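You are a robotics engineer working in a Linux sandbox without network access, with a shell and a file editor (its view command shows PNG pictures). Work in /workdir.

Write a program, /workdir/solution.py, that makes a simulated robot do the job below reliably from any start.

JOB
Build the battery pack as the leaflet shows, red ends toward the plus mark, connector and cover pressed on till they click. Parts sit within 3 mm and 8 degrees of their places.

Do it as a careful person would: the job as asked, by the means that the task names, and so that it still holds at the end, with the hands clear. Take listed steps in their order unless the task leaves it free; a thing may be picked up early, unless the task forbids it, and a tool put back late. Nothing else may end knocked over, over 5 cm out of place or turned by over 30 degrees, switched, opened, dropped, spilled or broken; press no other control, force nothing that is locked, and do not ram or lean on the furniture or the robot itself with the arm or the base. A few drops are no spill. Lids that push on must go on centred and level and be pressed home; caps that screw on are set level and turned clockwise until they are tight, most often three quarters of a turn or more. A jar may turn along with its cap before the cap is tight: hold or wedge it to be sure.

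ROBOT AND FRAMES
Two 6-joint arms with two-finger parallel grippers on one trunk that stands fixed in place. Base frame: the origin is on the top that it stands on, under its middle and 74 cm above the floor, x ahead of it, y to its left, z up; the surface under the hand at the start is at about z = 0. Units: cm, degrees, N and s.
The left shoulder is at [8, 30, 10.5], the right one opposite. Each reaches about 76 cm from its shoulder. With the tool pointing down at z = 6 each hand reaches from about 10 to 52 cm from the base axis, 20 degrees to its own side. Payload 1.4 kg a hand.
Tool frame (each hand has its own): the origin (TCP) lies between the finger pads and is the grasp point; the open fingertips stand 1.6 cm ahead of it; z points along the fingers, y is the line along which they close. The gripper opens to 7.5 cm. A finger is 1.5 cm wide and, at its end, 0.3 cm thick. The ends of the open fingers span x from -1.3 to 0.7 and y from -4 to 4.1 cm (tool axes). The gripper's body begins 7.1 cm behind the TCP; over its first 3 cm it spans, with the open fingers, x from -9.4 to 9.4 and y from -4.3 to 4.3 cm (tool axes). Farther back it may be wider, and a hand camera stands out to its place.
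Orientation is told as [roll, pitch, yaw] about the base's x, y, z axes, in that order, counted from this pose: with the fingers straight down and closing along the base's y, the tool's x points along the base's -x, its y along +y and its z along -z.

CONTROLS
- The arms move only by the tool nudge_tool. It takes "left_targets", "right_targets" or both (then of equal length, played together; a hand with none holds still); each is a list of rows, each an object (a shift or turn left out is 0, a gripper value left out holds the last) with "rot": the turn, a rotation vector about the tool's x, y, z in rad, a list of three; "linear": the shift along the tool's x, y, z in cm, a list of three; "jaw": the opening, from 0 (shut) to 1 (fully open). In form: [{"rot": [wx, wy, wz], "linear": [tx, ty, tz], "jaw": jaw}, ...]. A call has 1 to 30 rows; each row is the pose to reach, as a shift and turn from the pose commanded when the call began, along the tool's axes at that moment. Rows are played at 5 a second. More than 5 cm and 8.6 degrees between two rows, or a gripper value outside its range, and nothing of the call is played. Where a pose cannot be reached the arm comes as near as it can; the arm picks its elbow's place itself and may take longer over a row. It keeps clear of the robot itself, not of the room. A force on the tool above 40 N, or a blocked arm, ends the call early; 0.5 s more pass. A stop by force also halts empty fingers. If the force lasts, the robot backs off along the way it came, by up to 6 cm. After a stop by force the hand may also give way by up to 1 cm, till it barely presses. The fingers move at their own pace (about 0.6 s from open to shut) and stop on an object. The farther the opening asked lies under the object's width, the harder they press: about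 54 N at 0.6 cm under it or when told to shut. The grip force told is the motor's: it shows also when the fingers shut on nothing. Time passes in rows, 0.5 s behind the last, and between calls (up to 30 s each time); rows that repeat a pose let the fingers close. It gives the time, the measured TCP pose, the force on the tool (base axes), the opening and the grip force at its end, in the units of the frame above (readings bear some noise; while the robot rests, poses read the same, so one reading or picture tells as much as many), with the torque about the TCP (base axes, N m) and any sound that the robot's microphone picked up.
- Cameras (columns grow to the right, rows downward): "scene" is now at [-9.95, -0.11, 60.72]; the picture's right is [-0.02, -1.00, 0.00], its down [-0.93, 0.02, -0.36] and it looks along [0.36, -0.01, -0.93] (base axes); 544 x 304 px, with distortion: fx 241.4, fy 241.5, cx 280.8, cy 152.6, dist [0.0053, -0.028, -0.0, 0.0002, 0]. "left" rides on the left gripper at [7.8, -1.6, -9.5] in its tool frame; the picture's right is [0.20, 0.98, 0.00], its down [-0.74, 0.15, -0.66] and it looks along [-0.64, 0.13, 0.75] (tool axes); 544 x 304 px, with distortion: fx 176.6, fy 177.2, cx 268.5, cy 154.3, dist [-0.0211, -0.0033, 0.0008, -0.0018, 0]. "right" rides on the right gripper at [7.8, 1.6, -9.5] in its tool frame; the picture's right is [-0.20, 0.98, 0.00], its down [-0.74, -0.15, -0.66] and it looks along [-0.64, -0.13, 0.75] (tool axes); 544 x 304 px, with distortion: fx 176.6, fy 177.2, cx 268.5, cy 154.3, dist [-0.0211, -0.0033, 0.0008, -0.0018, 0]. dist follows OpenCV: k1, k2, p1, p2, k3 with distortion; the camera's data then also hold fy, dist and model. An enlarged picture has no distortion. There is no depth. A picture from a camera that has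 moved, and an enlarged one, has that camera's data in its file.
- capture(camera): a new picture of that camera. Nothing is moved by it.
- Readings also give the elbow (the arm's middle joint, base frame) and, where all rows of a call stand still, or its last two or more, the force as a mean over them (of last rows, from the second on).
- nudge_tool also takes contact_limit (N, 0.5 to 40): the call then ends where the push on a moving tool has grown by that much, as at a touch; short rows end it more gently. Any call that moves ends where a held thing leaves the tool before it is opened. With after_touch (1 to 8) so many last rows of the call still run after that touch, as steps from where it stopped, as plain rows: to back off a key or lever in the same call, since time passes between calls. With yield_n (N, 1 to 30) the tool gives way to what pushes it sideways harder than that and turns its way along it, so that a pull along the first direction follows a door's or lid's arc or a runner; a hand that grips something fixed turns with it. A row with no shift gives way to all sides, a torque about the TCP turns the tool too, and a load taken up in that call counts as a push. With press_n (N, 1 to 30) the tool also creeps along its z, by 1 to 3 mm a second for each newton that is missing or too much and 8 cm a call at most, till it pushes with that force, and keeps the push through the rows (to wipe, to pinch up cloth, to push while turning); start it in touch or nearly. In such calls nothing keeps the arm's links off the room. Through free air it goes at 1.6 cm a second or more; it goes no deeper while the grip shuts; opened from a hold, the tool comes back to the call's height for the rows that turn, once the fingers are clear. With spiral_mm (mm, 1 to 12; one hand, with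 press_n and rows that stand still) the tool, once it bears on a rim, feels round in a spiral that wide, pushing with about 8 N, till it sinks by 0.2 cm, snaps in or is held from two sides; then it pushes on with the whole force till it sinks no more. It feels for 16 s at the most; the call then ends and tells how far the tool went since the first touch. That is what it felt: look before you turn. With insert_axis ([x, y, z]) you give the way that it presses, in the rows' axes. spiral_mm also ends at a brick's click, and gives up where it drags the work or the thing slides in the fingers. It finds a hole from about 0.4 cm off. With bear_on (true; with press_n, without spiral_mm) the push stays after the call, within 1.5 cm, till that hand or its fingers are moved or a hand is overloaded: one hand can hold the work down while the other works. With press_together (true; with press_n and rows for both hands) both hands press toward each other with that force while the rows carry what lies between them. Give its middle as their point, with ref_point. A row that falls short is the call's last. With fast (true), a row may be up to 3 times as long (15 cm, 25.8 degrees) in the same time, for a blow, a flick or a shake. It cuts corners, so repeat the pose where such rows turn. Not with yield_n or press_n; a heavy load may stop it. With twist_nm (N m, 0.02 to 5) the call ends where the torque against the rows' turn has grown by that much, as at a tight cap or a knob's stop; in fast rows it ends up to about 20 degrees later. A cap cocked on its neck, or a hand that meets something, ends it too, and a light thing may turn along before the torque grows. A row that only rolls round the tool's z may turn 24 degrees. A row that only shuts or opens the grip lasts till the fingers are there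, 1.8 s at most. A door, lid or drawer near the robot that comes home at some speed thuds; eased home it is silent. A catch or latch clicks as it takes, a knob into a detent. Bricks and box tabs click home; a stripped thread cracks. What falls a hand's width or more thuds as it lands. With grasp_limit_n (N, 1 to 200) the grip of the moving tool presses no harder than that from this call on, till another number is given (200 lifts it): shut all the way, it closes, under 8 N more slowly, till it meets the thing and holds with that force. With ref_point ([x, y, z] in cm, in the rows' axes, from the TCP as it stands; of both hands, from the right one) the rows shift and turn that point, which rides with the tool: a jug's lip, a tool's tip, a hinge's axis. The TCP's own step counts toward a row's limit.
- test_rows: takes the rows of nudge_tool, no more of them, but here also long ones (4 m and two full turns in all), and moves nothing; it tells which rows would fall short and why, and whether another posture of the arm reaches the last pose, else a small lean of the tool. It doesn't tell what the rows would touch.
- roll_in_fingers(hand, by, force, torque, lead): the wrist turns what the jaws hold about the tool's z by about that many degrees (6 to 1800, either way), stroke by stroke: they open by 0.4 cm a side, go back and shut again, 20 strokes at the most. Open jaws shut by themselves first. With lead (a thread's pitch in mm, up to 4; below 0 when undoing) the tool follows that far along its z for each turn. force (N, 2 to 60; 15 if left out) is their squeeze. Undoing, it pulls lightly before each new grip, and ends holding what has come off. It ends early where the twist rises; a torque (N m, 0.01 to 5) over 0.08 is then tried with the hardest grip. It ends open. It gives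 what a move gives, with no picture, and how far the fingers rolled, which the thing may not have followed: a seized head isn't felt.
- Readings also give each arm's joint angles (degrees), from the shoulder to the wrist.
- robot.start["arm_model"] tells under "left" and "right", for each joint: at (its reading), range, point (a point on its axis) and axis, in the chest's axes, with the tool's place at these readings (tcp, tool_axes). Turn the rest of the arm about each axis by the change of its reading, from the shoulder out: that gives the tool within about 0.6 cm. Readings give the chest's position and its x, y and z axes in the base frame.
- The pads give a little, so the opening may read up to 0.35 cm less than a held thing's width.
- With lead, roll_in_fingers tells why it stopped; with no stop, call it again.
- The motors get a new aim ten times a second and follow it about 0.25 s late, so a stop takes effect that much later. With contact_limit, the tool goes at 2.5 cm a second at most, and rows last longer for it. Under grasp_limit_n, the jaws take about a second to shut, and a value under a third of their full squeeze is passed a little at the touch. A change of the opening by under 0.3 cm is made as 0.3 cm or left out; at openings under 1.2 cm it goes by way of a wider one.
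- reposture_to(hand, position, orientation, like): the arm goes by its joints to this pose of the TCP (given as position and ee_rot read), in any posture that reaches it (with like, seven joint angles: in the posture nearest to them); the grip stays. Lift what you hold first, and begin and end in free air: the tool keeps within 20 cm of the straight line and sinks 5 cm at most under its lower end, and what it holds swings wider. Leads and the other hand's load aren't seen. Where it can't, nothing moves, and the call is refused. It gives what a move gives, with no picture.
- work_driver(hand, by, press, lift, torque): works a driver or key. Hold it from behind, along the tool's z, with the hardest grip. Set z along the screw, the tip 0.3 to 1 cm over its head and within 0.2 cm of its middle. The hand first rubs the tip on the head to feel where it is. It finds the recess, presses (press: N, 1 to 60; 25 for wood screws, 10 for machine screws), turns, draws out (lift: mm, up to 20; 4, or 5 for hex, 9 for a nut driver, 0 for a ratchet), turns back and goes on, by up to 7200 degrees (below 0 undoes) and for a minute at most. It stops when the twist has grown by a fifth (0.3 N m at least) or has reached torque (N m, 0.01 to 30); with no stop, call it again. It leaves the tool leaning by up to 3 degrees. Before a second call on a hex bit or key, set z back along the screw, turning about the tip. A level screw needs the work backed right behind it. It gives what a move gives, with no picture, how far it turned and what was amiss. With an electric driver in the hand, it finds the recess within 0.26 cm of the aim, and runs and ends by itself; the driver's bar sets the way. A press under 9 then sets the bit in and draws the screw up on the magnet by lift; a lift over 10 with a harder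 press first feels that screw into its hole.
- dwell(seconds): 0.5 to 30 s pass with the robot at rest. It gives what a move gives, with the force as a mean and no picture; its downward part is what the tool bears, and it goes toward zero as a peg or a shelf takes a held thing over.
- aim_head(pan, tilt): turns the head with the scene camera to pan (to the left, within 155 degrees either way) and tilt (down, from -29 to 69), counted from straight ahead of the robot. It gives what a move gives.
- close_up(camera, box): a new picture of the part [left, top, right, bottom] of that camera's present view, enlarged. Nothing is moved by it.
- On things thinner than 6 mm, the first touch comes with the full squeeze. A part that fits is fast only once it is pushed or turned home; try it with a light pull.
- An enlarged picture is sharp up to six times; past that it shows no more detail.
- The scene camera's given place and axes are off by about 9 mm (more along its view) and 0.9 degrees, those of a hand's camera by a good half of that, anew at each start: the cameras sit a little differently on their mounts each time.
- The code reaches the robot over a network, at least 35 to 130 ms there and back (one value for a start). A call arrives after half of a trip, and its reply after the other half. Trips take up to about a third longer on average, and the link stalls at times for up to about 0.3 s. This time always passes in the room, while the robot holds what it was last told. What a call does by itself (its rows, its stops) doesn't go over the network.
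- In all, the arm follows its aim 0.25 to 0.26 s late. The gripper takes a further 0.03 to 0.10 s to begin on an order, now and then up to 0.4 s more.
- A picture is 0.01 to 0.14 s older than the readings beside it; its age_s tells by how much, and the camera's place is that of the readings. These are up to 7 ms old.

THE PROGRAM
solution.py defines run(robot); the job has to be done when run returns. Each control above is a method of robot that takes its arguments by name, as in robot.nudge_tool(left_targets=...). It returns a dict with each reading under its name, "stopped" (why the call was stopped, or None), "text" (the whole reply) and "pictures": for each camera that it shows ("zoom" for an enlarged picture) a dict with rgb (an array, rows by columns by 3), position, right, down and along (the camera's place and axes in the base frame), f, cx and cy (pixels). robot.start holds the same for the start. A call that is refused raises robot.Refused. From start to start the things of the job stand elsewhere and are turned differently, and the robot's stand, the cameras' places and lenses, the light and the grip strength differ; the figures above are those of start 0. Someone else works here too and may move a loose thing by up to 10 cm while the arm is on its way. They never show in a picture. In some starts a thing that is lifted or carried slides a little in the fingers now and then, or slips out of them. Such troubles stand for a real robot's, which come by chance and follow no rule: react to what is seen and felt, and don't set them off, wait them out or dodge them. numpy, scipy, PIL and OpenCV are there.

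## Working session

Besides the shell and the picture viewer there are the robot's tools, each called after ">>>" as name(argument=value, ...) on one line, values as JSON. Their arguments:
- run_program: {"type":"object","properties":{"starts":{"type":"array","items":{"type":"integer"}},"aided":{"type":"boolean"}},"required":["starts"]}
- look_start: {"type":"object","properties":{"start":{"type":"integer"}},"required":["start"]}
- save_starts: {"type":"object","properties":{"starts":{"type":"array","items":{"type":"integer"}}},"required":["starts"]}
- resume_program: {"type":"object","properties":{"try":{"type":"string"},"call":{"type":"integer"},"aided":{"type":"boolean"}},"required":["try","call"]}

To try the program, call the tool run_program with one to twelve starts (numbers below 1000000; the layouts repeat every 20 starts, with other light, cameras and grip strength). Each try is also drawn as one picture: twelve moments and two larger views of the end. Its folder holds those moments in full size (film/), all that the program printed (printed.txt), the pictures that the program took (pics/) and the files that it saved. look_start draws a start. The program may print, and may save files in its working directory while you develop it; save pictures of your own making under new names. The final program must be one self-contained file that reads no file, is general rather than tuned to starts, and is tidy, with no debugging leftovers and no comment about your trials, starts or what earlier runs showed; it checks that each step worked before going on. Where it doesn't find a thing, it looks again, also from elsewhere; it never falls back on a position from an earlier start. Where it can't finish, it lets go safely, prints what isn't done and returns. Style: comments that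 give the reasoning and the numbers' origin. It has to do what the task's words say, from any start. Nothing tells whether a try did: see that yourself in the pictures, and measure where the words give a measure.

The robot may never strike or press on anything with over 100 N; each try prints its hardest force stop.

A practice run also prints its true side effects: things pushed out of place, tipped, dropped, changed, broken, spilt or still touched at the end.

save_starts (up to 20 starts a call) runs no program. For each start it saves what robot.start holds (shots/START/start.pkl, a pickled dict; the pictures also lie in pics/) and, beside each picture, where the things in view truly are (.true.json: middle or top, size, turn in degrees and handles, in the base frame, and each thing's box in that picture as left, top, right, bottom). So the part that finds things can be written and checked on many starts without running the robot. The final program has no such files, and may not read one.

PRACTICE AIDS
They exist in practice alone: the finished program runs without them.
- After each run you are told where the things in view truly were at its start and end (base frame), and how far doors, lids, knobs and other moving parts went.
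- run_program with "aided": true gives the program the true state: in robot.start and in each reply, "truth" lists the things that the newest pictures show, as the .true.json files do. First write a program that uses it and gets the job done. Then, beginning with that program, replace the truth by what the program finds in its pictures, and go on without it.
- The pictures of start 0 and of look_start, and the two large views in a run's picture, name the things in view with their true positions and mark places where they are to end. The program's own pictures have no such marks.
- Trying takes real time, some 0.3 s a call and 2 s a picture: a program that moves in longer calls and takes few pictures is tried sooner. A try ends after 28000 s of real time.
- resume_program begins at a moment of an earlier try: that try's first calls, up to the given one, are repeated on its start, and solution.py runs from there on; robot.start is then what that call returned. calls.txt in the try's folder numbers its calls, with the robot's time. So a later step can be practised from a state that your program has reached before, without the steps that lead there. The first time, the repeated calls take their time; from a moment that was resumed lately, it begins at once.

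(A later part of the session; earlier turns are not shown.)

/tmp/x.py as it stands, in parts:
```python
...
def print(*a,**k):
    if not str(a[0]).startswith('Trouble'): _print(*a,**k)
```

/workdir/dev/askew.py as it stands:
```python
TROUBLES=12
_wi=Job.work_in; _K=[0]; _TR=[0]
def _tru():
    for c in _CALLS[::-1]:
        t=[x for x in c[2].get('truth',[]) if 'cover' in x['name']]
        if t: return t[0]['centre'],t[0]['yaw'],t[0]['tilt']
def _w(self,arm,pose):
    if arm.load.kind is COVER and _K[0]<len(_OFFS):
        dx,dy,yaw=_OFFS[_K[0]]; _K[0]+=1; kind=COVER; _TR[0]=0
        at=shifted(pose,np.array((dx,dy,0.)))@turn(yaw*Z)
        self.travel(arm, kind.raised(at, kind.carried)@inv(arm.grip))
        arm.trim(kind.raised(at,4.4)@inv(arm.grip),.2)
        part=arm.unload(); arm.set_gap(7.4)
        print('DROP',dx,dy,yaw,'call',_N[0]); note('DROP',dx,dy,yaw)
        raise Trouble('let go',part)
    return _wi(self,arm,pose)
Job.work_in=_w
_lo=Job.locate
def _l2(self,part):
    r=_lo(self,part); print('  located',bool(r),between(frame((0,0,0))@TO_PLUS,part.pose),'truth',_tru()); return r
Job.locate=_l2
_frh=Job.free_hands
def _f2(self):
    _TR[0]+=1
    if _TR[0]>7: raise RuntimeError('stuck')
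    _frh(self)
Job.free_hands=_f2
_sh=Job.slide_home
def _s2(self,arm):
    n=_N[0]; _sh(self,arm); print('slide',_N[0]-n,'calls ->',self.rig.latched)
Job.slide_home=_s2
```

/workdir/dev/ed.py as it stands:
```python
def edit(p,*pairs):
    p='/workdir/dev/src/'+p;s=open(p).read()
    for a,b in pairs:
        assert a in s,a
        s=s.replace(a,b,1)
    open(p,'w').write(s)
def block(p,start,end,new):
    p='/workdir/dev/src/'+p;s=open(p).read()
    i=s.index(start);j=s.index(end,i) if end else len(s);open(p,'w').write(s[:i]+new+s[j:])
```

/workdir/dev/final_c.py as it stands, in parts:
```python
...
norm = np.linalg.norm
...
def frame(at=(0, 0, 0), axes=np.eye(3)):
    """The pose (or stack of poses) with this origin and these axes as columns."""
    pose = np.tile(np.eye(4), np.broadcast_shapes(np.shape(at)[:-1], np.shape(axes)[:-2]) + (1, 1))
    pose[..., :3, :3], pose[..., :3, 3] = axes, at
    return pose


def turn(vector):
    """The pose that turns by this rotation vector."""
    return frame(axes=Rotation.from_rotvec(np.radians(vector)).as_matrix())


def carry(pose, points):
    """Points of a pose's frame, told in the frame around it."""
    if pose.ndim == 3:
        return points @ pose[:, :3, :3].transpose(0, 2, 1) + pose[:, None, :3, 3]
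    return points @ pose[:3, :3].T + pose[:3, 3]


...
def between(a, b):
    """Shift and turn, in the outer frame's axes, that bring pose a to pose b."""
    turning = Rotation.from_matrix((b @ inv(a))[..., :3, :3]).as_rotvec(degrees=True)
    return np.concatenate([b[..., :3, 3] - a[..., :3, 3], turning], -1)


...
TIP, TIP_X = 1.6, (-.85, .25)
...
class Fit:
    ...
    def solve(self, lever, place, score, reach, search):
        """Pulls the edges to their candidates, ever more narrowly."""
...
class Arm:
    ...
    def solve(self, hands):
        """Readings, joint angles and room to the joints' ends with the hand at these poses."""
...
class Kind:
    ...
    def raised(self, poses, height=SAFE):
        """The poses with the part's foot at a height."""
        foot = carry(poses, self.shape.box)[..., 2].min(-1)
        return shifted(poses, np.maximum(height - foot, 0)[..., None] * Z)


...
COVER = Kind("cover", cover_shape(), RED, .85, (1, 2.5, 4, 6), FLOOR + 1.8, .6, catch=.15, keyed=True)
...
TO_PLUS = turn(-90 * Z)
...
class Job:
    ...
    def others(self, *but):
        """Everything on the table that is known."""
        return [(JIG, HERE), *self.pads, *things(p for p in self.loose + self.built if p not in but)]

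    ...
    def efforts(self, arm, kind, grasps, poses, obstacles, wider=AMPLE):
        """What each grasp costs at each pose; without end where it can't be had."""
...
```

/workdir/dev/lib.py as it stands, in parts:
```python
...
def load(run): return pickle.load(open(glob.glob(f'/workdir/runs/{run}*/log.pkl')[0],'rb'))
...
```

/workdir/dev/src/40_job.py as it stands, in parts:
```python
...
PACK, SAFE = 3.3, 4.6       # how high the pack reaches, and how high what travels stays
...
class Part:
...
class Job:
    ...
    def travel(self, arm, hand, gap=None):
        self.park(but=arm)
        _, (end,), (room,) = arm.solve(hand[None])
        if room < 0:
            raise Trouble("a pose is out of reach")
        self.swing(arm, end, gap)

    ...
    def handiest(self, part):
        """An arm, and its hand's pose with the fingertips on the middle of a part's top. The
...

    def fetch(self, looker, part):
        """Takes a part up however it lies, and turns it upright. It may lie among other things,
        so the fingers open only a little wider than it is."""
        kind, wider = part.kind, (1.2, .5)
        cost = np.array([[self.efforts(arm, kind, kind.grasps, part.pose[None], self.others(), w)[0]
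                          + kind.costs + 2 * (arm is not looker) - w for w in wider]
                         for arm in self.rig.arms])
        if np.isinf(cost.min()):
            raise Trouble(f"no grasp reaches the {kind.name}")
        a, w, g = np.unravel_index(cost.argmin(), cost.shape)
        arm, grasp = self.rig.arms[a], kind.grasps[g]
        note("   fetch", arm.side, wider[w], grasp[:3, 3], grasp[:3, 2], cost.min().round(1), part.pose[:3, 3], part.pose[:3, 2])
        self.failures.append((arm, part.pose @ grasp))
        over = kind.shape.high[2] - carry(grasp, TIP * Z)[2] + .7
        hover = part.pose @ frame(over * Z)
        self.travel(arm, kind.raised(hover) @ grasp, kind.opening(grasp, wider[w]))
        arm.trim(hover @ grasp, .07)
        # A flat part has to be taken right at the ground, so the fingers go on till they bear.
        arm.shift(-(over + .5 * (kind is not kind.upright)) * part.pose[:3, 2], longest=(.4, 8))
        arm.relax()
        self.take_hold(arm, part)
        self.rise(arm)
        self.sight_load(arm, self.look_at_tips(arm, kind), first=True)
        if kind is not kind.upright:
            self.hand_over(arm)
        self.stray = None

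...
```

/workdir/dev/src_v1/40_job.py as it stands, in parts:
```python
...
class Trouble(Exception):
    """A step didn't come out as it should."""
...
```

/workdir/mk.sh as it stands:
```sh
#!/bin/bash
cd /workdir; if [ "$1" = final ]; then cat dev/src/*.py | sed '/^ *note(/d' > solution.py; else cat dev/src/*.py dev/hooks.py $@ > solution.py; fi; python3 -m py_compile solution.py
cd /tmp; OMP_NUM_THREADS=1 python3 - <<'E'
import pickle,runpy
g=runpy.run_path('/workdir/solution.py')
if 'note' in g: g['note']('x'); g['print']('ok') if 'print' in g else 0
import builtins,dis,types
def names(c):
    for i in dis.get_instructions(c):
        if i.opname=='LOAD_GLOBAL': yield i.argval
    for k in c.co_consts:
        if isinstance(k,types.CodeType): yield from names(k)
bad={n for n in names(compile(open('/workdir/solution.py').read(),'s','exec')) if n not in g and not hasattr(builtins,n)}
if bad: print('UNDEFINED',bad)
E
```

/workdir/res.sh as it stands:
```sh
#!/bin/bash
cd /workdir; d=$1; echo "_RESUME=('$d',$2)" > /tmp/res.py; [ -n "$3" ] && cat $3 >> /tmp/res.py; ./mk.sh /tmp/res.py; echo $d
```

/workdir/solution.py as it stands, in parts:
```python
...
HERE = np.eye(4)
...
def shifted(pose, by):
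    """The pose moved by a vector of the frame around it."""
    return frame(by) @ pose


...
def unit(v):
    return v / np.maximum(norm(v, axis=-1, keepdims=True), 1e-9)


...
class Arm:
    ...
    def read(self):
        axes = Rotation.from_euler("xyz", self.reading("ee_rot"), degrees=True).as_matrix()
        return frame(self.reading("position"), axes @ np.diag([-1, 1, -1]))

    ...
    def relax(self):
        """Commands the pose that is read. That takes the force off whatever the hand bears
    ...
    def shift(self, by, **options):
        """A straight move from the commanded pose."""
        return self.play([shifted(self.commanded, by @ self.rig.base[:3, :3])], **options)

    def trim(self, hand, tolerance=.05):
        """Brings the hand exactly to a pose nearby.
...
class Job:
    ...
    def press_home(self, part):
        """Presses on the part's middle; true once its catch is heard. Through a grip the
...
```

```bash
cd /workdir && cp solution.py /tmp/devsol.py && cp dev/final_c.py solution.py && cat > /tmp/q2.py <<'E'
import pickle,runpy,numpy as np,os
os.chdir('/tmp')
g=runpy.run_path('/tmp/devsol.py'); globals().update({k:v for k,v in g.items() if k!='print'})
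class Rb:
    start=None; Refused=KeyError
job=Job(Rb())
for x,roll in ((4.7,32),(-4.7,-32),(3.5,20),(-3.5,-20)):
  pose=frame((x,.5,2.1))@turn(roll*Y)@TO_PLUS
  for off in (0,8,16,24,32):
    if off>abs(roll): continue
    p=frame((x,.5,2.1))@turn((roll-np.sign(roll)*off)*Y)@TO_PLUS
    out=[]
    for arm in job.rig.arms:
        hands=p@COVER.grasps
        rd,j,room=arm.solve(np.vstack([hands,COVER.raised(p)@COVER.grasps]));room=room.reshape(2,-1).min(0)
        c=job.efforts(arm,COVER,COVER.grasps,p[None],job.others(),1.2)[0]
        c0=job.efforts(arm,COVER,COVER.grasps,p[None],[],1.2)[0]
        out.append('%s reach %d best room %.0f cost %.1f (no obstacles %.1f)'%(arm.side,(room>3).sum(),room.max(),c.min(),c0.min()))
    print(x,roll,'hand roll less by',off,out)
print(job.rig.arms[0].linkage.__dict__.keys() if hasattr(job.rig.arms[0],'linkage') else job.rig.arms[0].__dict__.keys())
E
python3 /tmp/q2.py; sed -n 305,348p dev/final_c.py; sed -n 796,843p dev/final_c.py; sed -n 1084,1096p dev/final_c.py
```

```text
4.7 32 hand roll less by 0 ['left reach 0 best room 2 cost inf (no obstacles inf)', 'right reach 0 best room 2 cost inf (no obstacles inf)']
4.7 32 hand roll less by 8 ['left reach 0 best room 2 cost inf (no obstacles inf)', 'right reach 0 best room 2 cost inf (no obstacles inf)']
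4.7 32 hand roll less by 16 ['left reach 6 best room 14 cost 10.6 (no obstacles 0.0)', 'right reach 8 best room 18 cost 5.5 (no obstacles 0.0)']
4.7 32 hand roll less by 24 ['left reach 13 best room 28 cost 7.2 (no obstacles 0.0)', 'right reach 13 best room 31 cost 6.2 (no obstacles 0.0)']
4.7 32 hand roll less by 32 ['left reach 19 best room 40 cost 10.8 (no obstacles 0.0)', 'right reach 19 best room 43 cost 8.4 (no obstacles 0.0)']
-4.7 -32 hand roll less by 0 ['left reach 32 best room 55 cost 2.0 (no obstacles 0.0)', 'right reach 32 best room 56 cost 2.0 (no obstacles 0.0)']
-4.7 -32 hand roll less by 8 ['left reach 31 best room 55 cost 1.2 (no obstacles 0.0)', 'right reach 31 best room 57 cost 1.2 (no obstacles 0.0)']
-4.7 -32 hand roll less by 16 ['left reach 30 best room 56 cost 3.8 (no obstacles 0.0)', 'right reach 30 best room 58 cost 3.8 (no obstacles 0.0)']
-4.7 -32 hand roll less by 24 ['left reach 27 best room 58 cost 5.7 (no obstacles 0.0)', 'right reach 28 best room 56 cost 6.2 (no obstacles 0.0)']
-4.7 -32 hand roll less by 32 ['left reach 25 best room 51 cost 7.5 (no obstacles 0.0)', 'right reach 26 best room 54 cost 6.5 (no obstacles 0.0)']
3.5 20 hand roll less by 0 ['left reach 4 best room 10 cost 11.8 (no obstacles 0.0)', 'right reach 5 best room 14 cost 0.0 (no obstacles 0.0)']
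3.5 20 hand roll less by 8 ['left reach 11 best room 24 cost 7.5 (no obstacles 0.0)', 'right reach 12 best room 27 cost 1.4 (no obstacles 0.0)']
3.5 20 hand roll less by 16 ['left reach 17 best room 36 cost 4.6 (no obstacles 0.0)', 'right reach 18 best room 39 cost 4.6 (no obstacles 0.0)']
-3.5 -20 hand roll less by 0 ['left reach 30 best room 57 cost 1.2 (no obstacles 0.0)', 'right reach 30 best room 56 cost 1.2 (no obstacles 0.0)']
-3.5 -20 hand roll less by 8 ['left reach 29 best room 56 cost 5.7 (no obstacles 0.0)', 'right reach 29 best room 55 cost 5.5 (no obstacles 0.0)']
-3.5 -20 hand roll less by 16 ['left reach 26 best room 54 cost 8.2 (no obstacles 0.0)', 'right reach 26 best room 57 cost 7.4 (no obstacles 0.0)']
dict_keys(['at', 'range', 'points', 'axes', 'tool'])

# The hand in its tool frame, measured from its own camera's pictures at several openings.
TIP, TIP_X = 1.6, (-.85, .25)
TIP_MIDDLE = np.array([np.mean(TIP_X), 0, TIP])


def finger_section(side, gap, height, inner, outer):
    """Corners of a finger at a height over its tip; the far edge leans back by 41 degrees."""
    return [(x, side * (gap / 2 + y + .03 * height), TIP - height)
            for x in (TIP_X[0] - .87 * height, TIP_X[1] + .01 * height) for y in (inner, outer)]


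@functools.lru_cache(64)
def fingers_shape(gap):
    solids = []
    for side in (-1, 1):
        for start, end, radius in (((.08, 0, .15), (6.6, 0, .15), 0),               # pad
                                   ((0, .1, .31), (6.6, .1, 1.23), .07),            # blade
                                   ((2.76, .12, .7), (6.6, .12, 2.15), .07)):       # root
            solids.append(Solid(finger_section(side, gap, *start) + finger_section(side, gap, *end),
                                BLACK, radius=radius, plain=True))
    return Shape(solids)


def hand_points(gap):
    """Points on the fingers' outside, and on the gripper's body, camera and wrist."""
    fingers = [np.linspace(*finger_section(side, gap, height, 0, thick)[1::2], 5)
               for side in (-1, 1) for height, thick in ((0, .31), (.6, .41), (1.2, .52), (2, .65),
                                                         (2.76, .78), (4.5, 1.4), (6.6, 2.15))]
    ring = turn(np.arange(0, 360, 30)[:, None] * Z)[:, :3, 0]
    body = [ring * radius + (-4.4, 0, z) for radius, z in ((5, -7.1), (5.5, -12), (7, -17), (5, -24))]
    body.append(list(itertools.product((-9.4, .6, 6.5, 9.4), (-3.5, 0, 3.5), (-7.6, -11))))
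    return np.vstack(fingers), np.vstack(body)


# The head's mast and the arms' feet, in the base frame. The robot keeps its hands off the
# feet's flat plates, too, as if they were as high as the first joint.
POSTS = Shape([prism(2, (0, 1.5), (0, 0), 5.7, BLACK, 12), rod((0, 0, 0), (-4, 0, 30), 3.6),
               *[rod((6, y, 0), (6, y, 14), 5.5) for y in (-30, 30)]])
ROBOT = Shape([*POSTS.solids,
               *[box((2.3, 9.7), (y - 10.2, y + 10.2), (0, 6.4), BLACK) for y in (-30, 30)]])


# ------------------------------------------------------------------- fitting to pictures
class Linkage:
    """An arm's joints as the robot reads them. Works on whole stacks of poses."""

    def __init__(self, start, side):
        model, chest = start["arm_model"][side], start["chest position"]
        self.at, self.range, self.points, axes = (
            np.array(model[key])[JOINTS] for key in ("at", "range", "point", "axis"))
        self.points, self.axes = self.points + chest, unit(axes)
        self.tool = frame(np.add(model["tcp"], chest),
                          Rotation.from_matrix(np.transpose(model["tool_axes"])).as_matrix())

    def forward(self, joints):
        """The tool's poses, and their shift and turn for a degree of each joint."""
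        change = np.radians(joints - self.at)[..., None, None]
        cross = skew(self.axes)
        links = np.tile(np.eye(4), joints.shape + (1, 1))
        links[..., :3, :3] += np.sin(change) * cross + (1 - np.cos(change)) * (cross @ cross)
        links[..., :3, 3] = self.points - (links[..., :3, :3] @ self.points[..., None])[..., 0]
        for i in range(1, 6):
            links[:, i] = links[:, i - 1] @ links[:, i]
        poses = links[:, 5] @ self.tool
        axes = (links[..., :3, :3] @ self.axes[..., None])[..., 0]
        points = (links[..., :3, :3] @ self.points[..., None])[..., 0] + links[..., :3, 3]
        shifts = np.radians(np.cross(axes, poses[:, None, :3, 3] - points))
        return poses, np.concatenate([shifts, axes], 2).transpose(0, 2, 1)

    def inverse(self, goals):
        """Joint angles for the goals, and the degrees left to the nearest joint's end
        (below 0 where a goal is out of reach)."""
        offset = goals[:, :2, 3] - self.points[0, :2]
        bearing = np.degrees(np.arctan2(offset[:, 1], offset[:, 0]))
        yaw = np.degrees(np.arctan2(-goals[:, 0, 1], goals[:, 1, 1]))
        joints = np.tile([0., 25, 85, 60, 90, 0], (len(goals), 1))
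        sense = np.sign(self.axes[0, 2])        # the left arm is the right one's mirror image
        joints[:, 0], joints[:, 5] = sense * bearing, sense * ((bearing - yaw + 180) % 360 - 180)
        weight = np.array([1, 1, 1, .3, .3, .3])        # a degree counts as 3 mm
        for _ in range(25):
            poses, jacobian = self.forward(joints)
            miss, jacobian = between(poses, goals) * weight, jacobian * weight[:, None]
            back = jacobian.transpose(0, 2, 1)
            step = np.linalg.solve(back @ jacobian + 1e-4 * np.eye(6), back @ miss[..., None])
            step = step[..., 0] / np.maximum(1, np.abs(step).max(1) / 15)
            joints = np.clip(joints + step, *self.range.T)
            if np.abs(step).max() < 1e-3:
                break
        room = np.minimum(joints - self.range[:, 0], self.range[:, 1] - joints).min(1)
        return joints, np.where(norm(miss, axis=1) < .02, room, -1)


# ------------------------------------------------------------------------------- parts

PACK, SAFE = 3.3, 4.6       # how high the pack reaches, and how high what travels stays
AMPLE = 2.2         # opened so much wider than a part, the fingers clear the lugs that hold it
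TROUBLES = 20       # so many, and the job is given up
# Where a part is tried, along and across its seat; the lead-ins catch 0.12 to each side.
TAPS = [(0, 0), (0, 0), (-.14, 0), (.14, 0), (0, .16), (0, -.16), (-.28, 0), (.28, 0),
        (-.14, .16), (.14, -.16), (-.14, -.16), (.14, .16)]
# A small sinking circle helps a part down the lead-ins; the soft arm follows only part of it.
WIGGLE = [(.4 * np.cos(a) * (i < 8), .4 * np.sin(a) * (i < 8), -.06 * i)
          for i, a in enumerate(np.arange(9) * np.pi / 4)]
HALF_TURN, TOPPLE, BACK = turn(180 * Z), turn(90 * X), frame(-7 * Z)
```

View /workdir/runs/084_start10336/film.png

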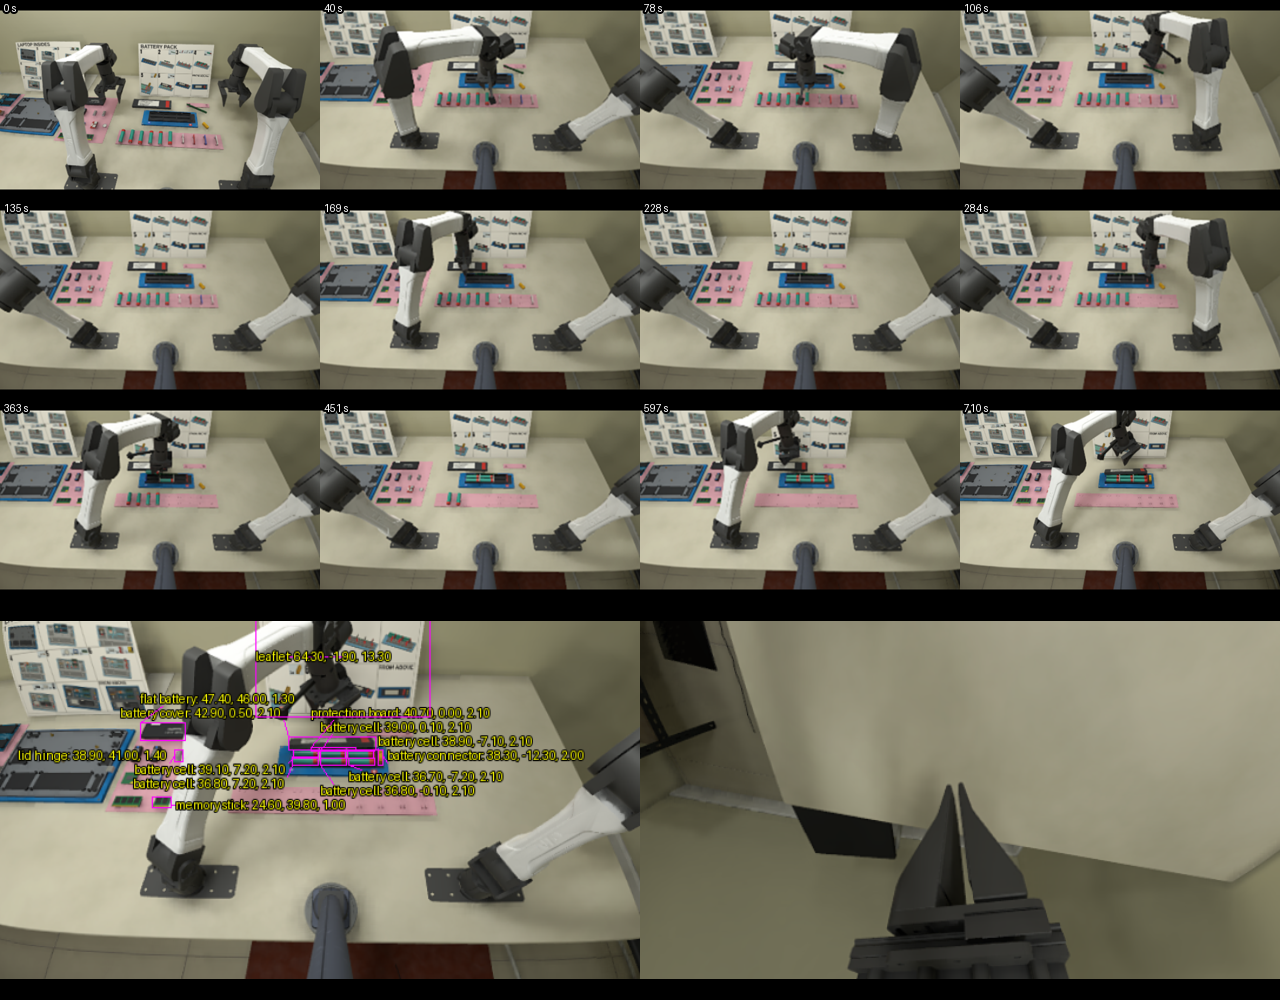

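```bash
cd /workdir && python3 - <<'E'
exec(open('/workdir/dev/ed.py').read())
edit('40_job.py',('''        if np.isinf(cost.min()):
            raise Trouble(f"no grasp reaches the {kind.name}")
''','''        if np.isinf(cost.min()):
            if kind is COVER and abs(part.pose[2, 1]) > np.sin(np.radians(20)):
                self.push_off(part)
            raise Trouble(f"no grasp reaches the {kind.name}")
'''),
('''    def fetch(self, looker, part):
''','''    def push_off(self, part):
        """The cover leans against the pack, more steeply than the hand can. The fingertips,
        passing just over the cells, push its upper edge outward till it slides down."""
        outward = unit(part.pose[:3, 2] * (1, 1, 0))
        level = Rotation.align_vectors([Z], [part.pose[:3, 2]])[0].as_matrix() @ part.pose[:3, :3]
        behind = part.pose[:3, 3] - (COVER.width / 2 + 1.2) * outward
        behind[2] = PACK + .1 - COVER.shape.high[2]
        arm, hand = self.handiest(Part(COVER, frame(behind, level)))
        self.travel(arm, shifted(hand, (SAFE - PACK) * Z), 0)
        arm.trim(hand, .1)
        arm.shift(4 * outward, longest=(.3, 8))
        arm.relax()

    def fetch(self, looker, part):
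'''))
E
(echo "_OFFS=[(1.5,.5,0),(-1.5,-1,3),(.3,2,-7),(2.6,0,0)]"; cat dev/askew.py) > /tmp/h.py && ./res.sh 076_start10336 412 /tmp/h.py && grep -c push_off solution.py
```

```text
076_start10336
2
```

>>> resume_program(try="076_start10336", call=412, aided=true)

```text
start 10336: the program ran to its end; ended at 1130 s after 384 calls; force stops 0; side effects: none; picture: runs/085_start10336/film.png
truly, at the start (base frame, cm): battery cell middle [25.9, 22.5, 1.5], turned 90.0 degrees; battery cell middle [25.9, 17.9, 1.5], turned 90.0 degrees; battery cell middle [25.6, 13.3, 1.5], turned 90.0 degrees; battery cell middle [25.9, 8.7, 1.5], turned 90.0 degrees; battery cell middle [25.9, 4.1, 1.5], turned 90.0 degrees; battery cell middle [26.0, -0.5, 1.5], turned 90.0 degrees; blue contact plate middle [25.9, -16.9, 1.4], turned -90.0 degrees; white contact plate middle [25.9, -6.5, 1.4], turned -90.0 degrees; white contact plate middle [25.9, -22.1, 1.4], turned -90.0 degrees; red contact plate middle [25.9, -11.7, 1.4], turned -90.0 degrees; protection board middle [45.2, -14.7, 1.2], turned -115.0 degrees; battery connector middle [34.3, -18.3, 0.8], turned -54.0 degrees; battery cover middle [47.6, 10.7, 0.6], turned -90.0 degrees; lid hinge middle [38.9, 36.0, 1.4], turned 0.0 degrees; coin cell middle [31.4, 33.0, 1.0], turned -90.0 degrees; lid hinge middle [38.9, 41.0, 1.4], turned 0.0 degrees
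truly, at the end (base frame, cm): battery cell middle [39.1, 7.2, 2.1], turned 0.0 degrees; battery cell middle [38.9, -7.1, 2.1], turned 180.0 degrees; battery cell middle [36.7, -7.2, 2.1], turned 180.0 degrees; battery cell middle [36.8, 7.2, 2.1], turned 0.0 degrees; battery cell middle [39.0, 0.1, 2.1], turned 0.0 degrees; battery cell middle [36.8, -0.1, 2.1], turned -180.0 degrees; protection board middle [40.7, 0.0, 2.2], turned -90.0 degrees; battery connector middle [38.3, -12.3, 2.0], turned -91.0 degrees; battery cover middle [43.1, 0.2, 1.9], turned -90.0 degrees; memory stick middle [24.6, 50.0, 1.0], turned -90.0 degrees; memory stick middle [24.6, 39.8, 1.0], turned -90.0 degrees; processor middle [31.4, 51.8, 1.0], turned 0.0 degrees; radio card middle [31.4, 45.0, 1.0], turned -90.0 degrees; port board middle [31.4, 38.5, 1.3], turned -90.0 degrees; speaker middle [38.9, 52.5, 1.4], turned -90.0 degrees; speaker middle [38.9, 47.3, 1.4], turned -90.0 degrees
DROP 1.5 0.5 0 call 432
Trouble: let go.
  located True [ 4.79  1.11  1.75 -3.07 32.44  1.62] truth ([42.8, 1.1, 2.1], -87.0, 32)
Trouble: the fingers didn't close on the cover.
  located True [ 4.78  0.94  1.6  -2.61 31.9   2.68] truth ([42.8, 1.1, 2.1], -87.0, 32)
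Trouble: no grasp reaches the cover.
  located True [ 4.88  1.1   1.77 -0.9  22.74  0.32] truth ([43.1, 1.1, 1.9], -90.0, 23)
Trouble: no grasp reaches the cover.
  located True [ 4.94  1.12  1.67 -1.11 23.12  0.1 ] truth ([43.1, 1.1, 1.9], -90.0, 23)
DROP -1.5 -1 3 call 581
Trouble: let go.
  located True [ -4.28   0.29   3.01  -3.37 -16.44  28.39] truth ([33.9, 0.3, 3.1], -62.0, 16)
DROP 0.3 2 -7 call 640
Trouble: let go.
  located True [ 0.35  2.05  3.55 -0.41  0.1  -6.74] truth ([38.6, 2.1, 3.7], -97.0, 0)
DROP 2.6 0 0 call 697
Trouble: let go.
  located True [ 4.81  0.18  1.73  0.03 32.81 -0.19] truth ([42.6, 0.1, 2.1], -90.0, 32)
Trouble: no grasp reaches the cover.
  located True [ 4.9   0.18  2.1   0.82 26.58  0.65] truth ([43.1, 0.2, 1.9], -90.0, 27)
Trouble: no grasp reaches the cover.
  located True [ 5.1   0.15  1.81  0.4  26.29  0.23] truth ([43.1, 0.2, 1.9], -90.0, 27)
Trouble: no grasp reaches the cover.
  located True [ 4.81  0.32  2.13  0.63 26.49  0.61] truth ([43.1, 0.2, 1.9], -90.0, 27)
Trouble: no grasp reaches the cover.
  located True [ 5.01  0.16  1.89  0.41 25.96  0.17] truth ([43.1, 0.2, 1.9], -90.0, 27)
Trouble: no grasp reaches the cover.
Not done: cover
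```

```bash
cd /workdir && python3 - <<'E'
exec(open('/workdir/dev/ed.py').read())
block('40_job.py','    def push_off(self, part):','    def fetch(self, looker, part):','')
block('40_job.py','        cost = np.array([[self.efforts(arm, kind, kind.grasps, part.pose[None], self.others(), w)[0]','        self.failures.append((arm, part.pose @ grasp))\n        over = kind.shape.high[2] - carry(grasp, TIP * Z)[2] + .7',
'''        # Only where the hand can't lean as steeply as the part, the pads make up for the rest.
        spared = np.array([[0], [5], [10]])
        poses = part.pose @ turn(-np.sign(part.pose[2, 1]) * spared * X)
        cost = np.array([[self.efforts(arm, kind, kind.grasps, poses, self.others(), w) + kind.costs
                          + 3 * spared + 2 * (arm is not looker) - w for w in wider]
                         for arm in self.rig.arms])
        if np.isinf(cost.min()):
            raise Trouble(f"no grasp reaches the {kind.name}")
        a, w, p, g = np.unravel_index(cost.argmin(), cost.shape)
        arm, grasp, part.pose = self.rig.arms[a], kind.grasps[g], poses[p]
''')
E
diff dev/src_v13/40_job.py dev/src/40_job.py; (echo "_OFFS=[(1.5,.5,0),(2.6,0,0),(2,-1.5,4)]"; cat dev/askew.py) > /tmp/h.py && ./res.sh 076_start10336 412 /tmp/h.py
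```

```text
715a716,717
>         if part.kind is COVER and not self.rig.latched:
>             self.slide_home(arm)
718a721,731
>     def slide_home(self, arm):
>         """The cover has 0.2 cm of play to each side, and its catch takes only near the middle
>         of that. So the fingertips bear on it with about 12 N and slide it along the case,
>         to and fro, till the catch is heard."""
>         arm.shift(-3 * Z, longest=(.25, 8))
>         for way in np.repeat((-1, 1, -1), (3, 6, 3)):
>             if self.rig.latched:
>                 break
>             arm.shift(way * Y, longest=(.35, 8))
>         arm.relax()
> 
799,800c812
<         def gap(*but):
<             others = [TABLE_TOP, *self.others(*but)]
---
>         def gap(others):
805,806c817,820
<         inside = self.built if kind is COVER else []        # the cover is hollow
<         return pose[2, 2] > .6 and gap() < .7 and gap(*inside) > -.55 and not self.taken(kind, pose)
---
>         near = solid = [TABLE_TOP, *self.others()]
>         if kind is COVER:       # it is hollow: the case and the cells may reach up into it
>             solid = [TABLE_TOP, (BED, HERE), *self.pads, *things(self.loose)]
>         return pose[2, 2] > .6 and gap(near) < .7 and gap(solid) > -.55 and not self.taken(kind, pose)
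851,852c865,869
<         cost = np.array([[self.efforts(arm, kind, kind.grasps, part.pose[None], self.others(), w)[0]
<                           + kind.costs + 2 * (arm is not looker) - w for w in wider]
---
>         # Only where the hand can't lean as steeply as the part, the pads make up for the rest.
>         spared = np.array([[0], [5], [10]])
>         poses = part.pose @ turn(-np.sign(part.pose[2, 1]) * spared * X)
>         cost = np.array([[self.efforts(arm, kind, kind.grasps, poses, self.others(), w) + kind.costs
>                           + 3 * spared + 2 * (arm is not looker) - w for w in wider]
856,858c873,874
<         a, w, g = np.unravel_index(cost.argmin(), cost.shape)
<         arm, grasp = self.rig.arms[a], kind.grasps[g]
<         note("   fetch", arm.side, wider[w], grasp[:3, 3], grasp[:3, 2], cost.min().round(1), part.pose[:3, 3], part.pose[:3, 2])
---
>         a, w, p, g = np.unravel_index(cost.argmin(), cost.shape)
>         arm, grasp, part.pose = self.rig.arms[a], kind.grasps[g], poses[p]
076_start10336
```

>>> resume_program(try="076_start10336", call=412, aided=true)

```text
start 10336: the program ran to its end; ended at 1037 s after 437 calls; force stops 0; side effects: none; picture: runs/086_start10336/film.png
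truly, at the start (base frame, cm): battery cell middle [25.9, 22.5, 1.5], turned 90.0 degrees; battery cell middle [25.9, 17.9, 1.5], turned 90.0 degrees; battery cell middle [25.6, 13.3, 1.5], turned 90.0 degrees; battery cell middle [25.9, 8.7, 1.5], turned 90.0 degrees; battery cell middle [25.9, 4.1, 1.5], turned 90.0 degrees; battery cell middle [26.0, -0.5, 1.5], turned 90.0 degrees; blue contact plate middle [25.9, -16.9, 1.4], turned -90.0 degrees; white contact plate middle [25.9, -6.5, 1.4], turned -90.0 degrees; white contact plate middle [25.9, -22.1, 1.4], turned -90.0 degrees; red contact plate middle [25.9, -11.7, 1.4], turned -90.0 degrees; protection board middle [45.2, -14.7, 1.2], turned -115.0 degrees; battery connector middle [34.3, -18.3, 0.8], turned -54.0 degrees; battery cover middle [47.6, 10.7, 0.6], turned -90.0 degrees; lid hinge middle [38.9, 36.0, 1.4], turned 0.0 degrees; coin cell middle [31.4, 33.0, 1.0], turned -90.0 degrees; lid hinge middle [38.9, 41.0, 1.4], turned 0.0 degrees
truly, at the end (base frame, cm): battery cell middle [39.1, 7.2, 2.1], turned 0.0 degrees; battery cell middle [38.9, -7.1, 2.1], turned 180.0 degrees; battery cell middle [36.7, -7.2, 2.1], turned 180.0 degrees; battery cell middle [36.8, 7.2, 2.1], turned 0.0 degrees; battery cell middle [39.0, 0.1, 2.1], turned 0.0 degrees; battery cell middle [36.8, -0.1, 2.1], turned -180.0 degrees; protection board middle [40.6, 0.0, 2.1], turned -90.0 degrees; battery connector middle [38.3, -12.3, 2.0], turned -91.0 degrees; battery cover middle [47.7, 0.0, 1.2], turned -94.0 degrees; flat battery middle [47.4, 46.0, 1.3], turned -90.0 degrees; lid hinge middle [38.9, 41.0, 1.4], turned 0.0 degrees; lid hinge middle [38.9, 36.0, 1.4], turned 0.0 degrees; speaker middle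 [38.9, 47.3, 1.4], turned -90.0 degrees; speaker middle [38.9, 52.5, 1.4], turned -90.0 degrees; port board middle [31.4, 38.5, 1.3], turned -90.0 degrees; radio card middle [31.4, 45.0, 1.0], turned -90.0 degrees
DROP 1.5 0.5 0 call 432
Trouble: let go.
  located True [ 6.08  0.62  1.51 -0.22 21.45  0.09] truth ([44.2, 0.7, 1.7], -90.0, 21)
DROP 2.6 0 0 call 503
Trouble: let go.
  located True [ 10.23   1.17   0.17   5.15   1.6  177.24] truth ([47.7, 0.0, 1.2], -94.0, 177)
Trouble: the cover isn't where it was.
Trouble: no cover is to be seen.
  located False [ 11.32   1.1    0.28  -0.22  -3.71 179.96] truth ([47.7, 0.0, 1.2], -94.0, 177)
Trouble: no grasp brings the cover to its seat.
Trouble: no cover is to be seen.
  located False [  4.4   43.16   1.51  -0.5    0.18 -38.22] truth ([47.7, 0.0, 1.2], -94.0, 177)
RuntimeError('stuck')
```

```bash
cd /workdir && cat dev/src/*.py | sed '/^ *note(/d' > solution.py && cat >> solution.py <<'E'


def run(robot):
    job = Job(robot)
    arm = job.rig.arms[1]
    arm.commanded = arm.read
    job.poise = lambda part, gap: (arm, shifted(arm.hand, -1.2 * Z))
    call = job.rig.call
    def logged(name, **k):
        r = call(name, **k)
        print(name, r["right_position"], r["right_wrist_force"], re.findall("heard:.*", r["text"]))
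        return r
    job.rig.call = logged
    print("latched:", job.press_home(Part(COVER, HERE)))
E
python3 -m py_compile solution.py && echo ok
```

```text
ok
```

>>> resume_program(try="077_start10668", call=566)

```text
start 10668: the program crashed; ended at 713 s after 0 calls; force stops 0; side effects: none; picture: runs/087_start10668/film.png
truly, at the start (base frame, cm): battery cell middle [25.9, 12.5, 1.5], turned 90.0 degrees; battery cell middle [25.9, 7.9, 1.5], turned 90.0 degrees; battery cell middle [25.9, 3.3, 1.5], turned 90.0 degrees; battery cell middle [25.9, -1.3, 1.5], turned 90.0 degrees; battery cell middle [25.9, -5.9, 1.5], turned 90.0 degrees; battery cell middle [25.9, -10.5, 1.5], turned 90.0 degrees; blue contact plate middle [25.9, -26.9, 1.4], turned -90.0 degrees; white contact plate middle [25.9, -16.5, 1.4], turned -90.0 degrees; white contact plate middle [25.9, -32.1, 1.4], turned -90.0 degrees; red contact plate middle [25.9, -21.7, 1.4], turned -90.0 degrees; protection board middle [31.6, -39.7, 0.9], turned 166.0 degrees; battery connector middle [51.6, -22.3, 0.8], turned -7.0 degrees; battery cover middle [48.0, -5.2, 0.6], turned 82.0 degrees; lid hinge middle [38.9, 31.0, 1.4], turned 0.0 degrees; lid hinge middle [38.9, 26.0, 1.4], turned 0.0 degrees; speaker middle [38.9, 37.3, 1.4], turned -90.0 degrees
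truly, at the end (base frame, cm): battery connector middle [38.3, -22.3, 2.0], turned 90.0 degrees; battery cover middle [38.5, -9.8, 2.9], turned -90.0 degrees; memory stick middle [24.6, 40.0, 1.0], turned -90.0 degrees; processor middle [31.4, 41.8, 1.0], turned 0.0 degrees; radio card middle [31.4, 35.0, 1.0], turned -90.0 degrees; leaflet middle [64.8, -10.0, 13.3], turned -91.0 degrees; memory stick middle [24.6, 29.8, 1.0], turned -90.0 degrees; speaker middle [38.9, 42.5, 1.4], turned -90.0 degrees; speaker middle [38.9, 37.3, 1.4], turned -90.0 degrees; port board middle [31.4, 28.5, 1.3], turned -90.0 degrees; lid hinge middle [38.9, 31.0, 1.4], turned 0.0 degrees; coin cell middle [31.4, 23.0, 1.0], turned -90.0 degrees; lid hinge middle [38.9, 26.0, 1.4], turned 0.0 degrees; flat battery middle [47.4, 36.0, 1.3], turned -90.0 degrees
Traceback (most recent call last):
  File "solution.py", line 2100, in run
    job = Job(robot)
  File "solution.py", line 1197, in __init__
    self.rig = Rig(robot)
               ~~~^^^^^^^
  File "solution.py", line 1043, in __init__
    self.arms = [Arm(self, side) for side in ("left", "right")]
                 ~~~^^^^^^^^^^^^
  File "solution.py", line 857, in __init__
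    self.mount = inv(self.read) @ camera_pose(rig.readings["pictures"][side])
                                              ~~~~~~~~~~~~~~~~~~~~~~~~^^^^^^
KeyError: 'left'
```

```bash
cd /workdir && python3 - <<'E'
s=open('solution.py').read()
i=s.rindex('def run(robot):')
s=s[:i]+s[i:].replace('''    job = Job(robot)
''','''    import pickle
    class R:
        start = pickle.load(open('/workdir/runs/083_start8108/states.pkl', 'rb'))['start']
        def __getattr__(_, n): return getattr(robot, n)
    job = Job(R())
    job.rig.readings.update(robot.start)
''')
open('solution.py','w').write(s)
E
python3 -m py_compile solution.py && tail -20 solution.py; sed -n 845,868p solution.py
```

```text
        print("The pack is built.")


def run(robot):
    import pickle
    class R:
        start = pickle.load(open('/workdir/runs/083_start8108/states.pkl', 'rb'))['start']
        def __getattr__(_, n): return getattr(robot, n)
    job = Job(R())
    job.rig.readings.update(robot.start)
    arm = job.rig.arms[1]
    arm.commanded = arm.read
    job.poise = lambda part, gap: (arm, shifted(arm.hand, -1.2 * Z))
    call = job.rig.call
    def logged(name, **k):
        r = call(name, **k)
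        print(name, r["right_position"], r["right_wrist_force"], re.findall("heard:.*", r["text"]))
        return r
    job.rig.call = logged
    print("latched:", job.press_home(Part(COVER, HERE)))
class Arm:
    """One arm: where its hand truly is, and how to bring it somewhere."""

    # What the readings may be off by: the base's place, each joint's zero, the hand's seat
    # on the wrist, and the sag of the three lifting joints for 30 cm of reach.
    DOUBT = np.r_[1.5, 1.5, .2, 1.5, 1, 1.5, 3, 2.5, 2.5, .4, .4, .3, .7, .7, 1, .5, .5, .5]
    PLAY = np.array([.07, .07, .07, .15, .15, .15])         # left over by the gears' play

    def __init__(self, rig, side):
        self.rig, self.side = rig, side
        self.linkage = Linkage(rig.readings, side)
        self.commanded = self.read
        self.mount = inv(self.read) @ camera_pose(rig.readings["pictures"][side])
        self.stiffness, self.evidence = np.diag(1 / self.DOUBT ** 2), np.zeros(len(self.DOUBT))
        self.last_joints, self.last_rest = self.joints, np.zeros(6)
        self.load = self.grip = None        # the held part, and its pose in the tool frame
        self.met_jig = False

    # -- readings

    def reading(self, name):
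        return self.rig.readings[f"{self.side}_{name}"]

    @property
```

>>> resume_program(try="077_start10668", call=566)

```text
start 10668: the program ran to its end; ended at 735 s after 18 calls; force stops 0; side effects: none; picture: runs/088_start10668/film.png
truly, at the start (base frame, cm): battery cell middle [25.9, 12.5, 1.5], turned 90.0 degrees; battery cell middle [25.9, 7.9, 1.5], turned 90.0 degrees; battery cell middle [25.9, 3.3, 1.5], turned 90.0 degrees; battery cell middle [25.9, -1.3, 1.5], turned 90.0 degrees; battery cell middle [25.9, -5.9, 1.5], turned 90.0 degrees; battery cell middle [25.9, -10.5, 1.5], turned 90.0 degrees; blue contact plate middle [25.9, -26.9, 1.4], turned -90.0 degrees; white contact plate middle [25.9, -16.5, 1.4], turned -90.0 degrees; white contact plate middle [25.9, -32.1, 1.4], turned -90.0 degrees; red contact plate middle [25.9, -21.7, 1.4], turned -90.0 degrees; protection board middle [31.6, -39.7, 0.9], turned 166.0 degrees; battery connector middle [51.6, -22.3, 0.8], turned -7.0 degrees; battery cover middle [48.0, -5.2, 0.6], turned 82.0 degrees; lid hinge middle [38.9, 31.0, 1.4], turned 0.0 degrees; lid hinge middle [38.9, 26.0, 1.4], turned 0.0 degrees; speaker middle [38.9, 37.3, 1.4], turned -90.0 degrees
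truly, at the end (base frame, cm): battery connector middle [38.3, -22.3, 2.0], turned 90.0 degrees; battery cover middle [38.3, -10.0, 2.8], turned -90.0 degrees; memory stick middle [24.6, 40.0, 1.0], turned -90.0 degrees; processor middle [31.4, 41.8, 1.0], turned 0.0 degrees; leaflet middle [64.8, -10.0, 13.3], turned -91.0 degrees; radio card middle [31.4, 35.0, 1.0], turned -90.0 degrees; memory stick middle [24.6, 29.8, 1.0], turned -90.0 degrees; speaker middle [38.9, 42.5, 1.4], turned -90.0 degrees; speaker middle [38.9, 37.3, 1.4], turned -90.0 degrees; port board middle [31.4, 28.5, 1.3], turned -90.0 degrees; lid hinge middle [38.9, 31.0, 1.4], turned 0.0 degrees; coin cell middle [31.4, 23.0, 1.0], turned -90.0 degrees; lid hinge middle [38.9, 26.0, 1.4], turned 0.0 degrees; flat battery middle [47.4, 36.0, 1.3], turned -90.0 degrees
nudge_tool [38.08, -9.89, 5.63] [0.2, -1.6, 4.5] []
nudge_tool [38.04, -9.81, 5.58] [-0.1, -2.5, 8.5] []
nudge_tool [38.04, -9.86, 5.53] [-1.0, -3.4, 10.0] []
nudge_tool [38.04, -9.9, 5.45] [-3.4, -3.5, 12.4] []
nudge_tool [38.07, -9.87, 5.37] [-2.3, -6.1, 16.9] []
nudge_tool [38.15, -9.81, 5.26] [-3.0, -7.8, 18.9] []
nudge_tool [38.13, -9.84, 5.22] [-3.7, -9.5, 22.8] []
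nudge_tool [38.15, -9.8, 5.16] [-4.6, -9.9, 24.0] []
nudge_tool [38.13, -9.78, 4.91] [-4.8, -9.8, 26.0] []
nudge_tool [38.23, -9.62, 4.73] [-5.8, -10.9, 27.3] []
nudge_tool [38.25, -9.48, 4.71] [-5.1, -12.7, 29.7] []
nudge_tool [38.31, -9.36, 4.67] [-6.9, -12.9, 32.4] []
reposture_to [38.23, -9.11, 5.65] [0.4, 0.6, 1.5] []
nudge_tool [38.56, -8.58, 5.36] [-2.8, -5.8, 14.0] []
nudge_tool [38.64, -8.81, 5.35] [-2.1, -1.0, 10.3] []
nudge_tool [38.65, -9.07, 5.38] [-1.4, 2.8, 9.5] ['heard: snap']
reposture_to [38.61, -8.92, 5.71] [-0.7, -0.8, -0.2] []
nudge_tool [38.35, -8.98, 6.16] [0.3, 1.0, -1.8] []
latched: True
```

```bash
cd /workdir && (echo "_OFFS=[]"; cat dev/askew.py; cat <<'E'
_ji4=Job.__init__
def _ji5(self,robot):
    _ji4(self,robot)
    self.rig.readings.update({k:v for k,v in robot.start.items() if k!='pictures'})
    for a in self.rig.arms: a.commanded=a.read
    self.loose=[p for p in self.loose if p.kind is not COVER]; self.resumed=True
    self.stray=Part(COVER,frame((1.5,.5,5))@TO_PLUS); self.busy=min(self.rig.arms,key=lambda a:norm(a.hand[:2,3]))
Job.__init__=_ji5
_th=Job.take_hold
def _t(self,arm,part):
    print('  take',arm.side,between(frame((0,0,0))@TO_PLUS,part.pose)); _th(self,arm,part)
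Job.take_hold=_t
E
) > /tmp/h.py && ./res.sh 076_start10336 412 /tmp/h.py; sed -n 428,436p runs/084_start10336/calls.txt
```

```text
076_start10336
428 606.2 s nudge_tool
429 608.0 s nudge_tool
430 609.5 s nudge_tool
431 610.4 s nudge_tool
432 611.6 s nudge_tool
433 612.7 s nudge_tool
434 613.5 s nudge_tool
435 619.3 s nudge_tool
436 619.4 s close_up
```

>>> resume_program(try="084_start10336", call=432, aided=true)

```text
start 10336: the program ran to its end; ended at 765 s after 121 calls; force stops 0; side effects: none; picture: runs/089_start10336/film.png
truly, at the start (base frame, cm): battery cell middle [25.9, 22.5, 1.5], turned 90.0 degrees; battery cell middle [25.9, 17.9, 1.5], turned 90.0 degrees; battery cell middle [25.6, 13.3, 1.5], turned 90.0 degrees; battery cell middle [25.9, 8.7, 1.5], turned 90.0 degrees; battery cell middle [25.9, 4.1, 1.5], turned 90.0 degrees; battery cell middle [26.0, -0.5, 1.5], turned 90.0 degrees; blue contact plate middle [25.9, -16.9, 1.4], turned -90.0 degrees; white contact plate middle [25.9, -6.5, 1.4], turned -90.0 degrees; white contact plate middle [25.9, -22.1, 1.4], turned -90.0 degrees; red contact plate middle [25.9, -11.7, 1.4], turned -90.0 degrees; protection board middle [45.2, -14.7, 1.2], turned -115.0 degrees; battery connector middle [34.3, -18.3, 0.8], turned -54.0 degrees; battery cover middle [47.6, 10.7, 0.6], turned -90.0 degrees; lid hinge middle [38.9, 36.0, 1.4], turned 0.0 degrees; coin cell middle [31.4, 33.0, 1.0], turned -90.0 degrees; lid hinge middle [38.9, 41.0, 1.4], turned 0.0 degrees
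truly, at the end (base frame, cm): battery connector middle [38.3, -12.3, 2.0], turned -91.0 degrees; battery cover middle [38.3, 0.0, 2.8], turned -91.0 degrees; memory stick middle [24.6, 50.0, 1.0], turned -90.0 degrees; memory stick middle [24.6, 39.8, 1.0], turned -90.0 degrees; processor middle [31.4, 51.8, 1.0], turned 0.0 degrees; radio card middle [31.4, 45.0, 1.0], turned -90.0 degrees; port board middle [31.4, 38.5, 1.3], turned -90.0 degrees; speaker middle [38.9, 52.5, 1.4], turned -90.0 degrees; speaker middle [38.9, 47.3, 1.4], turned -90.0 degrees; coin cell middle [31.4, 33.0, 1.0], turned -90.0 degrees; lid hinge middle [38.9, 41.0, 1.4], turned 0.0 degrees; lid hinge middle [38.9, 36.0, 1.4], turned 0.0 degrees; flat battery middle [47.4, 46.0, 1.3], turned -90.0 degrees
  located True [ 4.73  0.35  1.85 -1.   32.65  2.66] truth ([42.9, 0.5, 2.1], -87.0, 32)
  take right [ 4.73  0.35  1.85 -0.88 27.65  2.69]
Trouble: the fingers didn't close on the cover.
  located True [11.88  1.77  0.8  -1.39  0.06  3.98] truth ([50.0, 1.7, 0.9], -86.0, 1)
  take left [11.78  1.64  0.74 -1.3  -0.04  4.35]
The pack is built.
```

```bash
cd /workdir && python3 - <<'E'
exec(open('/workdir/dev/ed.py').read())
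edit('40_job.py',("        # Only where the hand can't lean as steeply as the part, the pads make up for the rest.\n",
"        # Where the hand can't lean as steeply as the part does, it may lean some degrees less.\n"))
E
./mk.sh final; python3 dev/unused.py; awk 'length>104{print FILENAME": "FNR}' solution.py; grep -nE "note\(|pickle|open\(|imwrite|_RESUME" solution.py; diff dev/final_c.py solution.py; cp -r dev/src dev/src_v14; cp solution.py dev/final_d.py; md5sum solution.py; python3 -c "
import runpy; g=runpy.run_path('solution.py'); print('loads', callable(g['run']))"
```

```text
['run']
set()
1785a1786,1787
>         if part.kind is COVER and not self.rig.latched:
>             self.slide_home(arm)
1788a1791,1801
>     def slide_home(self, arm):
>         """The cover has 0.2 cm of play to each side, and its catch takes only near the middle
>         of that. So the fingertips bear on it with about 12 N and slide it along the case,
>         to and fro, till the catch is heard."""
>         arm.shift(-3 * Z, longest=(.25, 8))
>         for way in np.repeat((-1, 1, -1), (3, 6, 3)):
>             if self.rig.latched:
>                 break
>             arm.shift(way * Y, longest=(.35, 8))
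>         arm.relax()
> 
1869,1870c1882
<         def gap(*but):
<             others = [TABLE_TOP, *self.others(*but)]
---
>         def gap(others):
1875,1876c1887,1890
<         inside = self.built if kind is COVER else []        # the cover is hollow
<         return pose[2, 2] > .6 and gap() < .7 and gap(*inside) > -.55 and not self.taken(kind, pose)
---
>         near = solid = [TABLE_TOP, *self.others()]
>         if kind is COVER:       # it is hollow: the case and the cells may reach up into it
>             solid = [TABLE_TOP, (BED, HERE), *self.pads, *things(self.loose)]
>         return pose[2, 2] > .6 and gap(near) < .7 and gap(solid) > -.55 and not self.taken(kind, pose)
1920,1921c1934,1938
<         cost = np.array([[self.efforts(arm, kind, kind.grasps, part.pose[None], self.others(), w)[0]
<                           + kind.costs + 2 * (arm is not looker) - w for w in wider]
---
>         # Where the hand can't lean as steeply as the part does, it may lean some degrees less.
>         spared = np.array([[0], [5], [10]])
>         poses = part.pose @ turn(-np.sign(part.pose[2, 1]) * spared * X)
>         cost = np.array([[self.efforts(arm, kind, kind.grasps, poses, self.others(), w) + kind.costs
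>                           + 3 * spared + 2 * (arm is not looker) - w for w in wider]
1925,1926c1942,1943
<         a, w, g = np.unravel_index(cost.argmin(), cost.shape)
<         arm, grasp = self.rig.arms[a], kind.grasps[g]
---
>         a, w, p, g = np.unravel_index(cost.argmin(), cost.shape)
>         arm, grasp, part.pose = self.rig.arms[a], kind.grasps[g], poses[p]
1068d77614cbd18b9f5fcffb702387ff  solution.py
loads True
```

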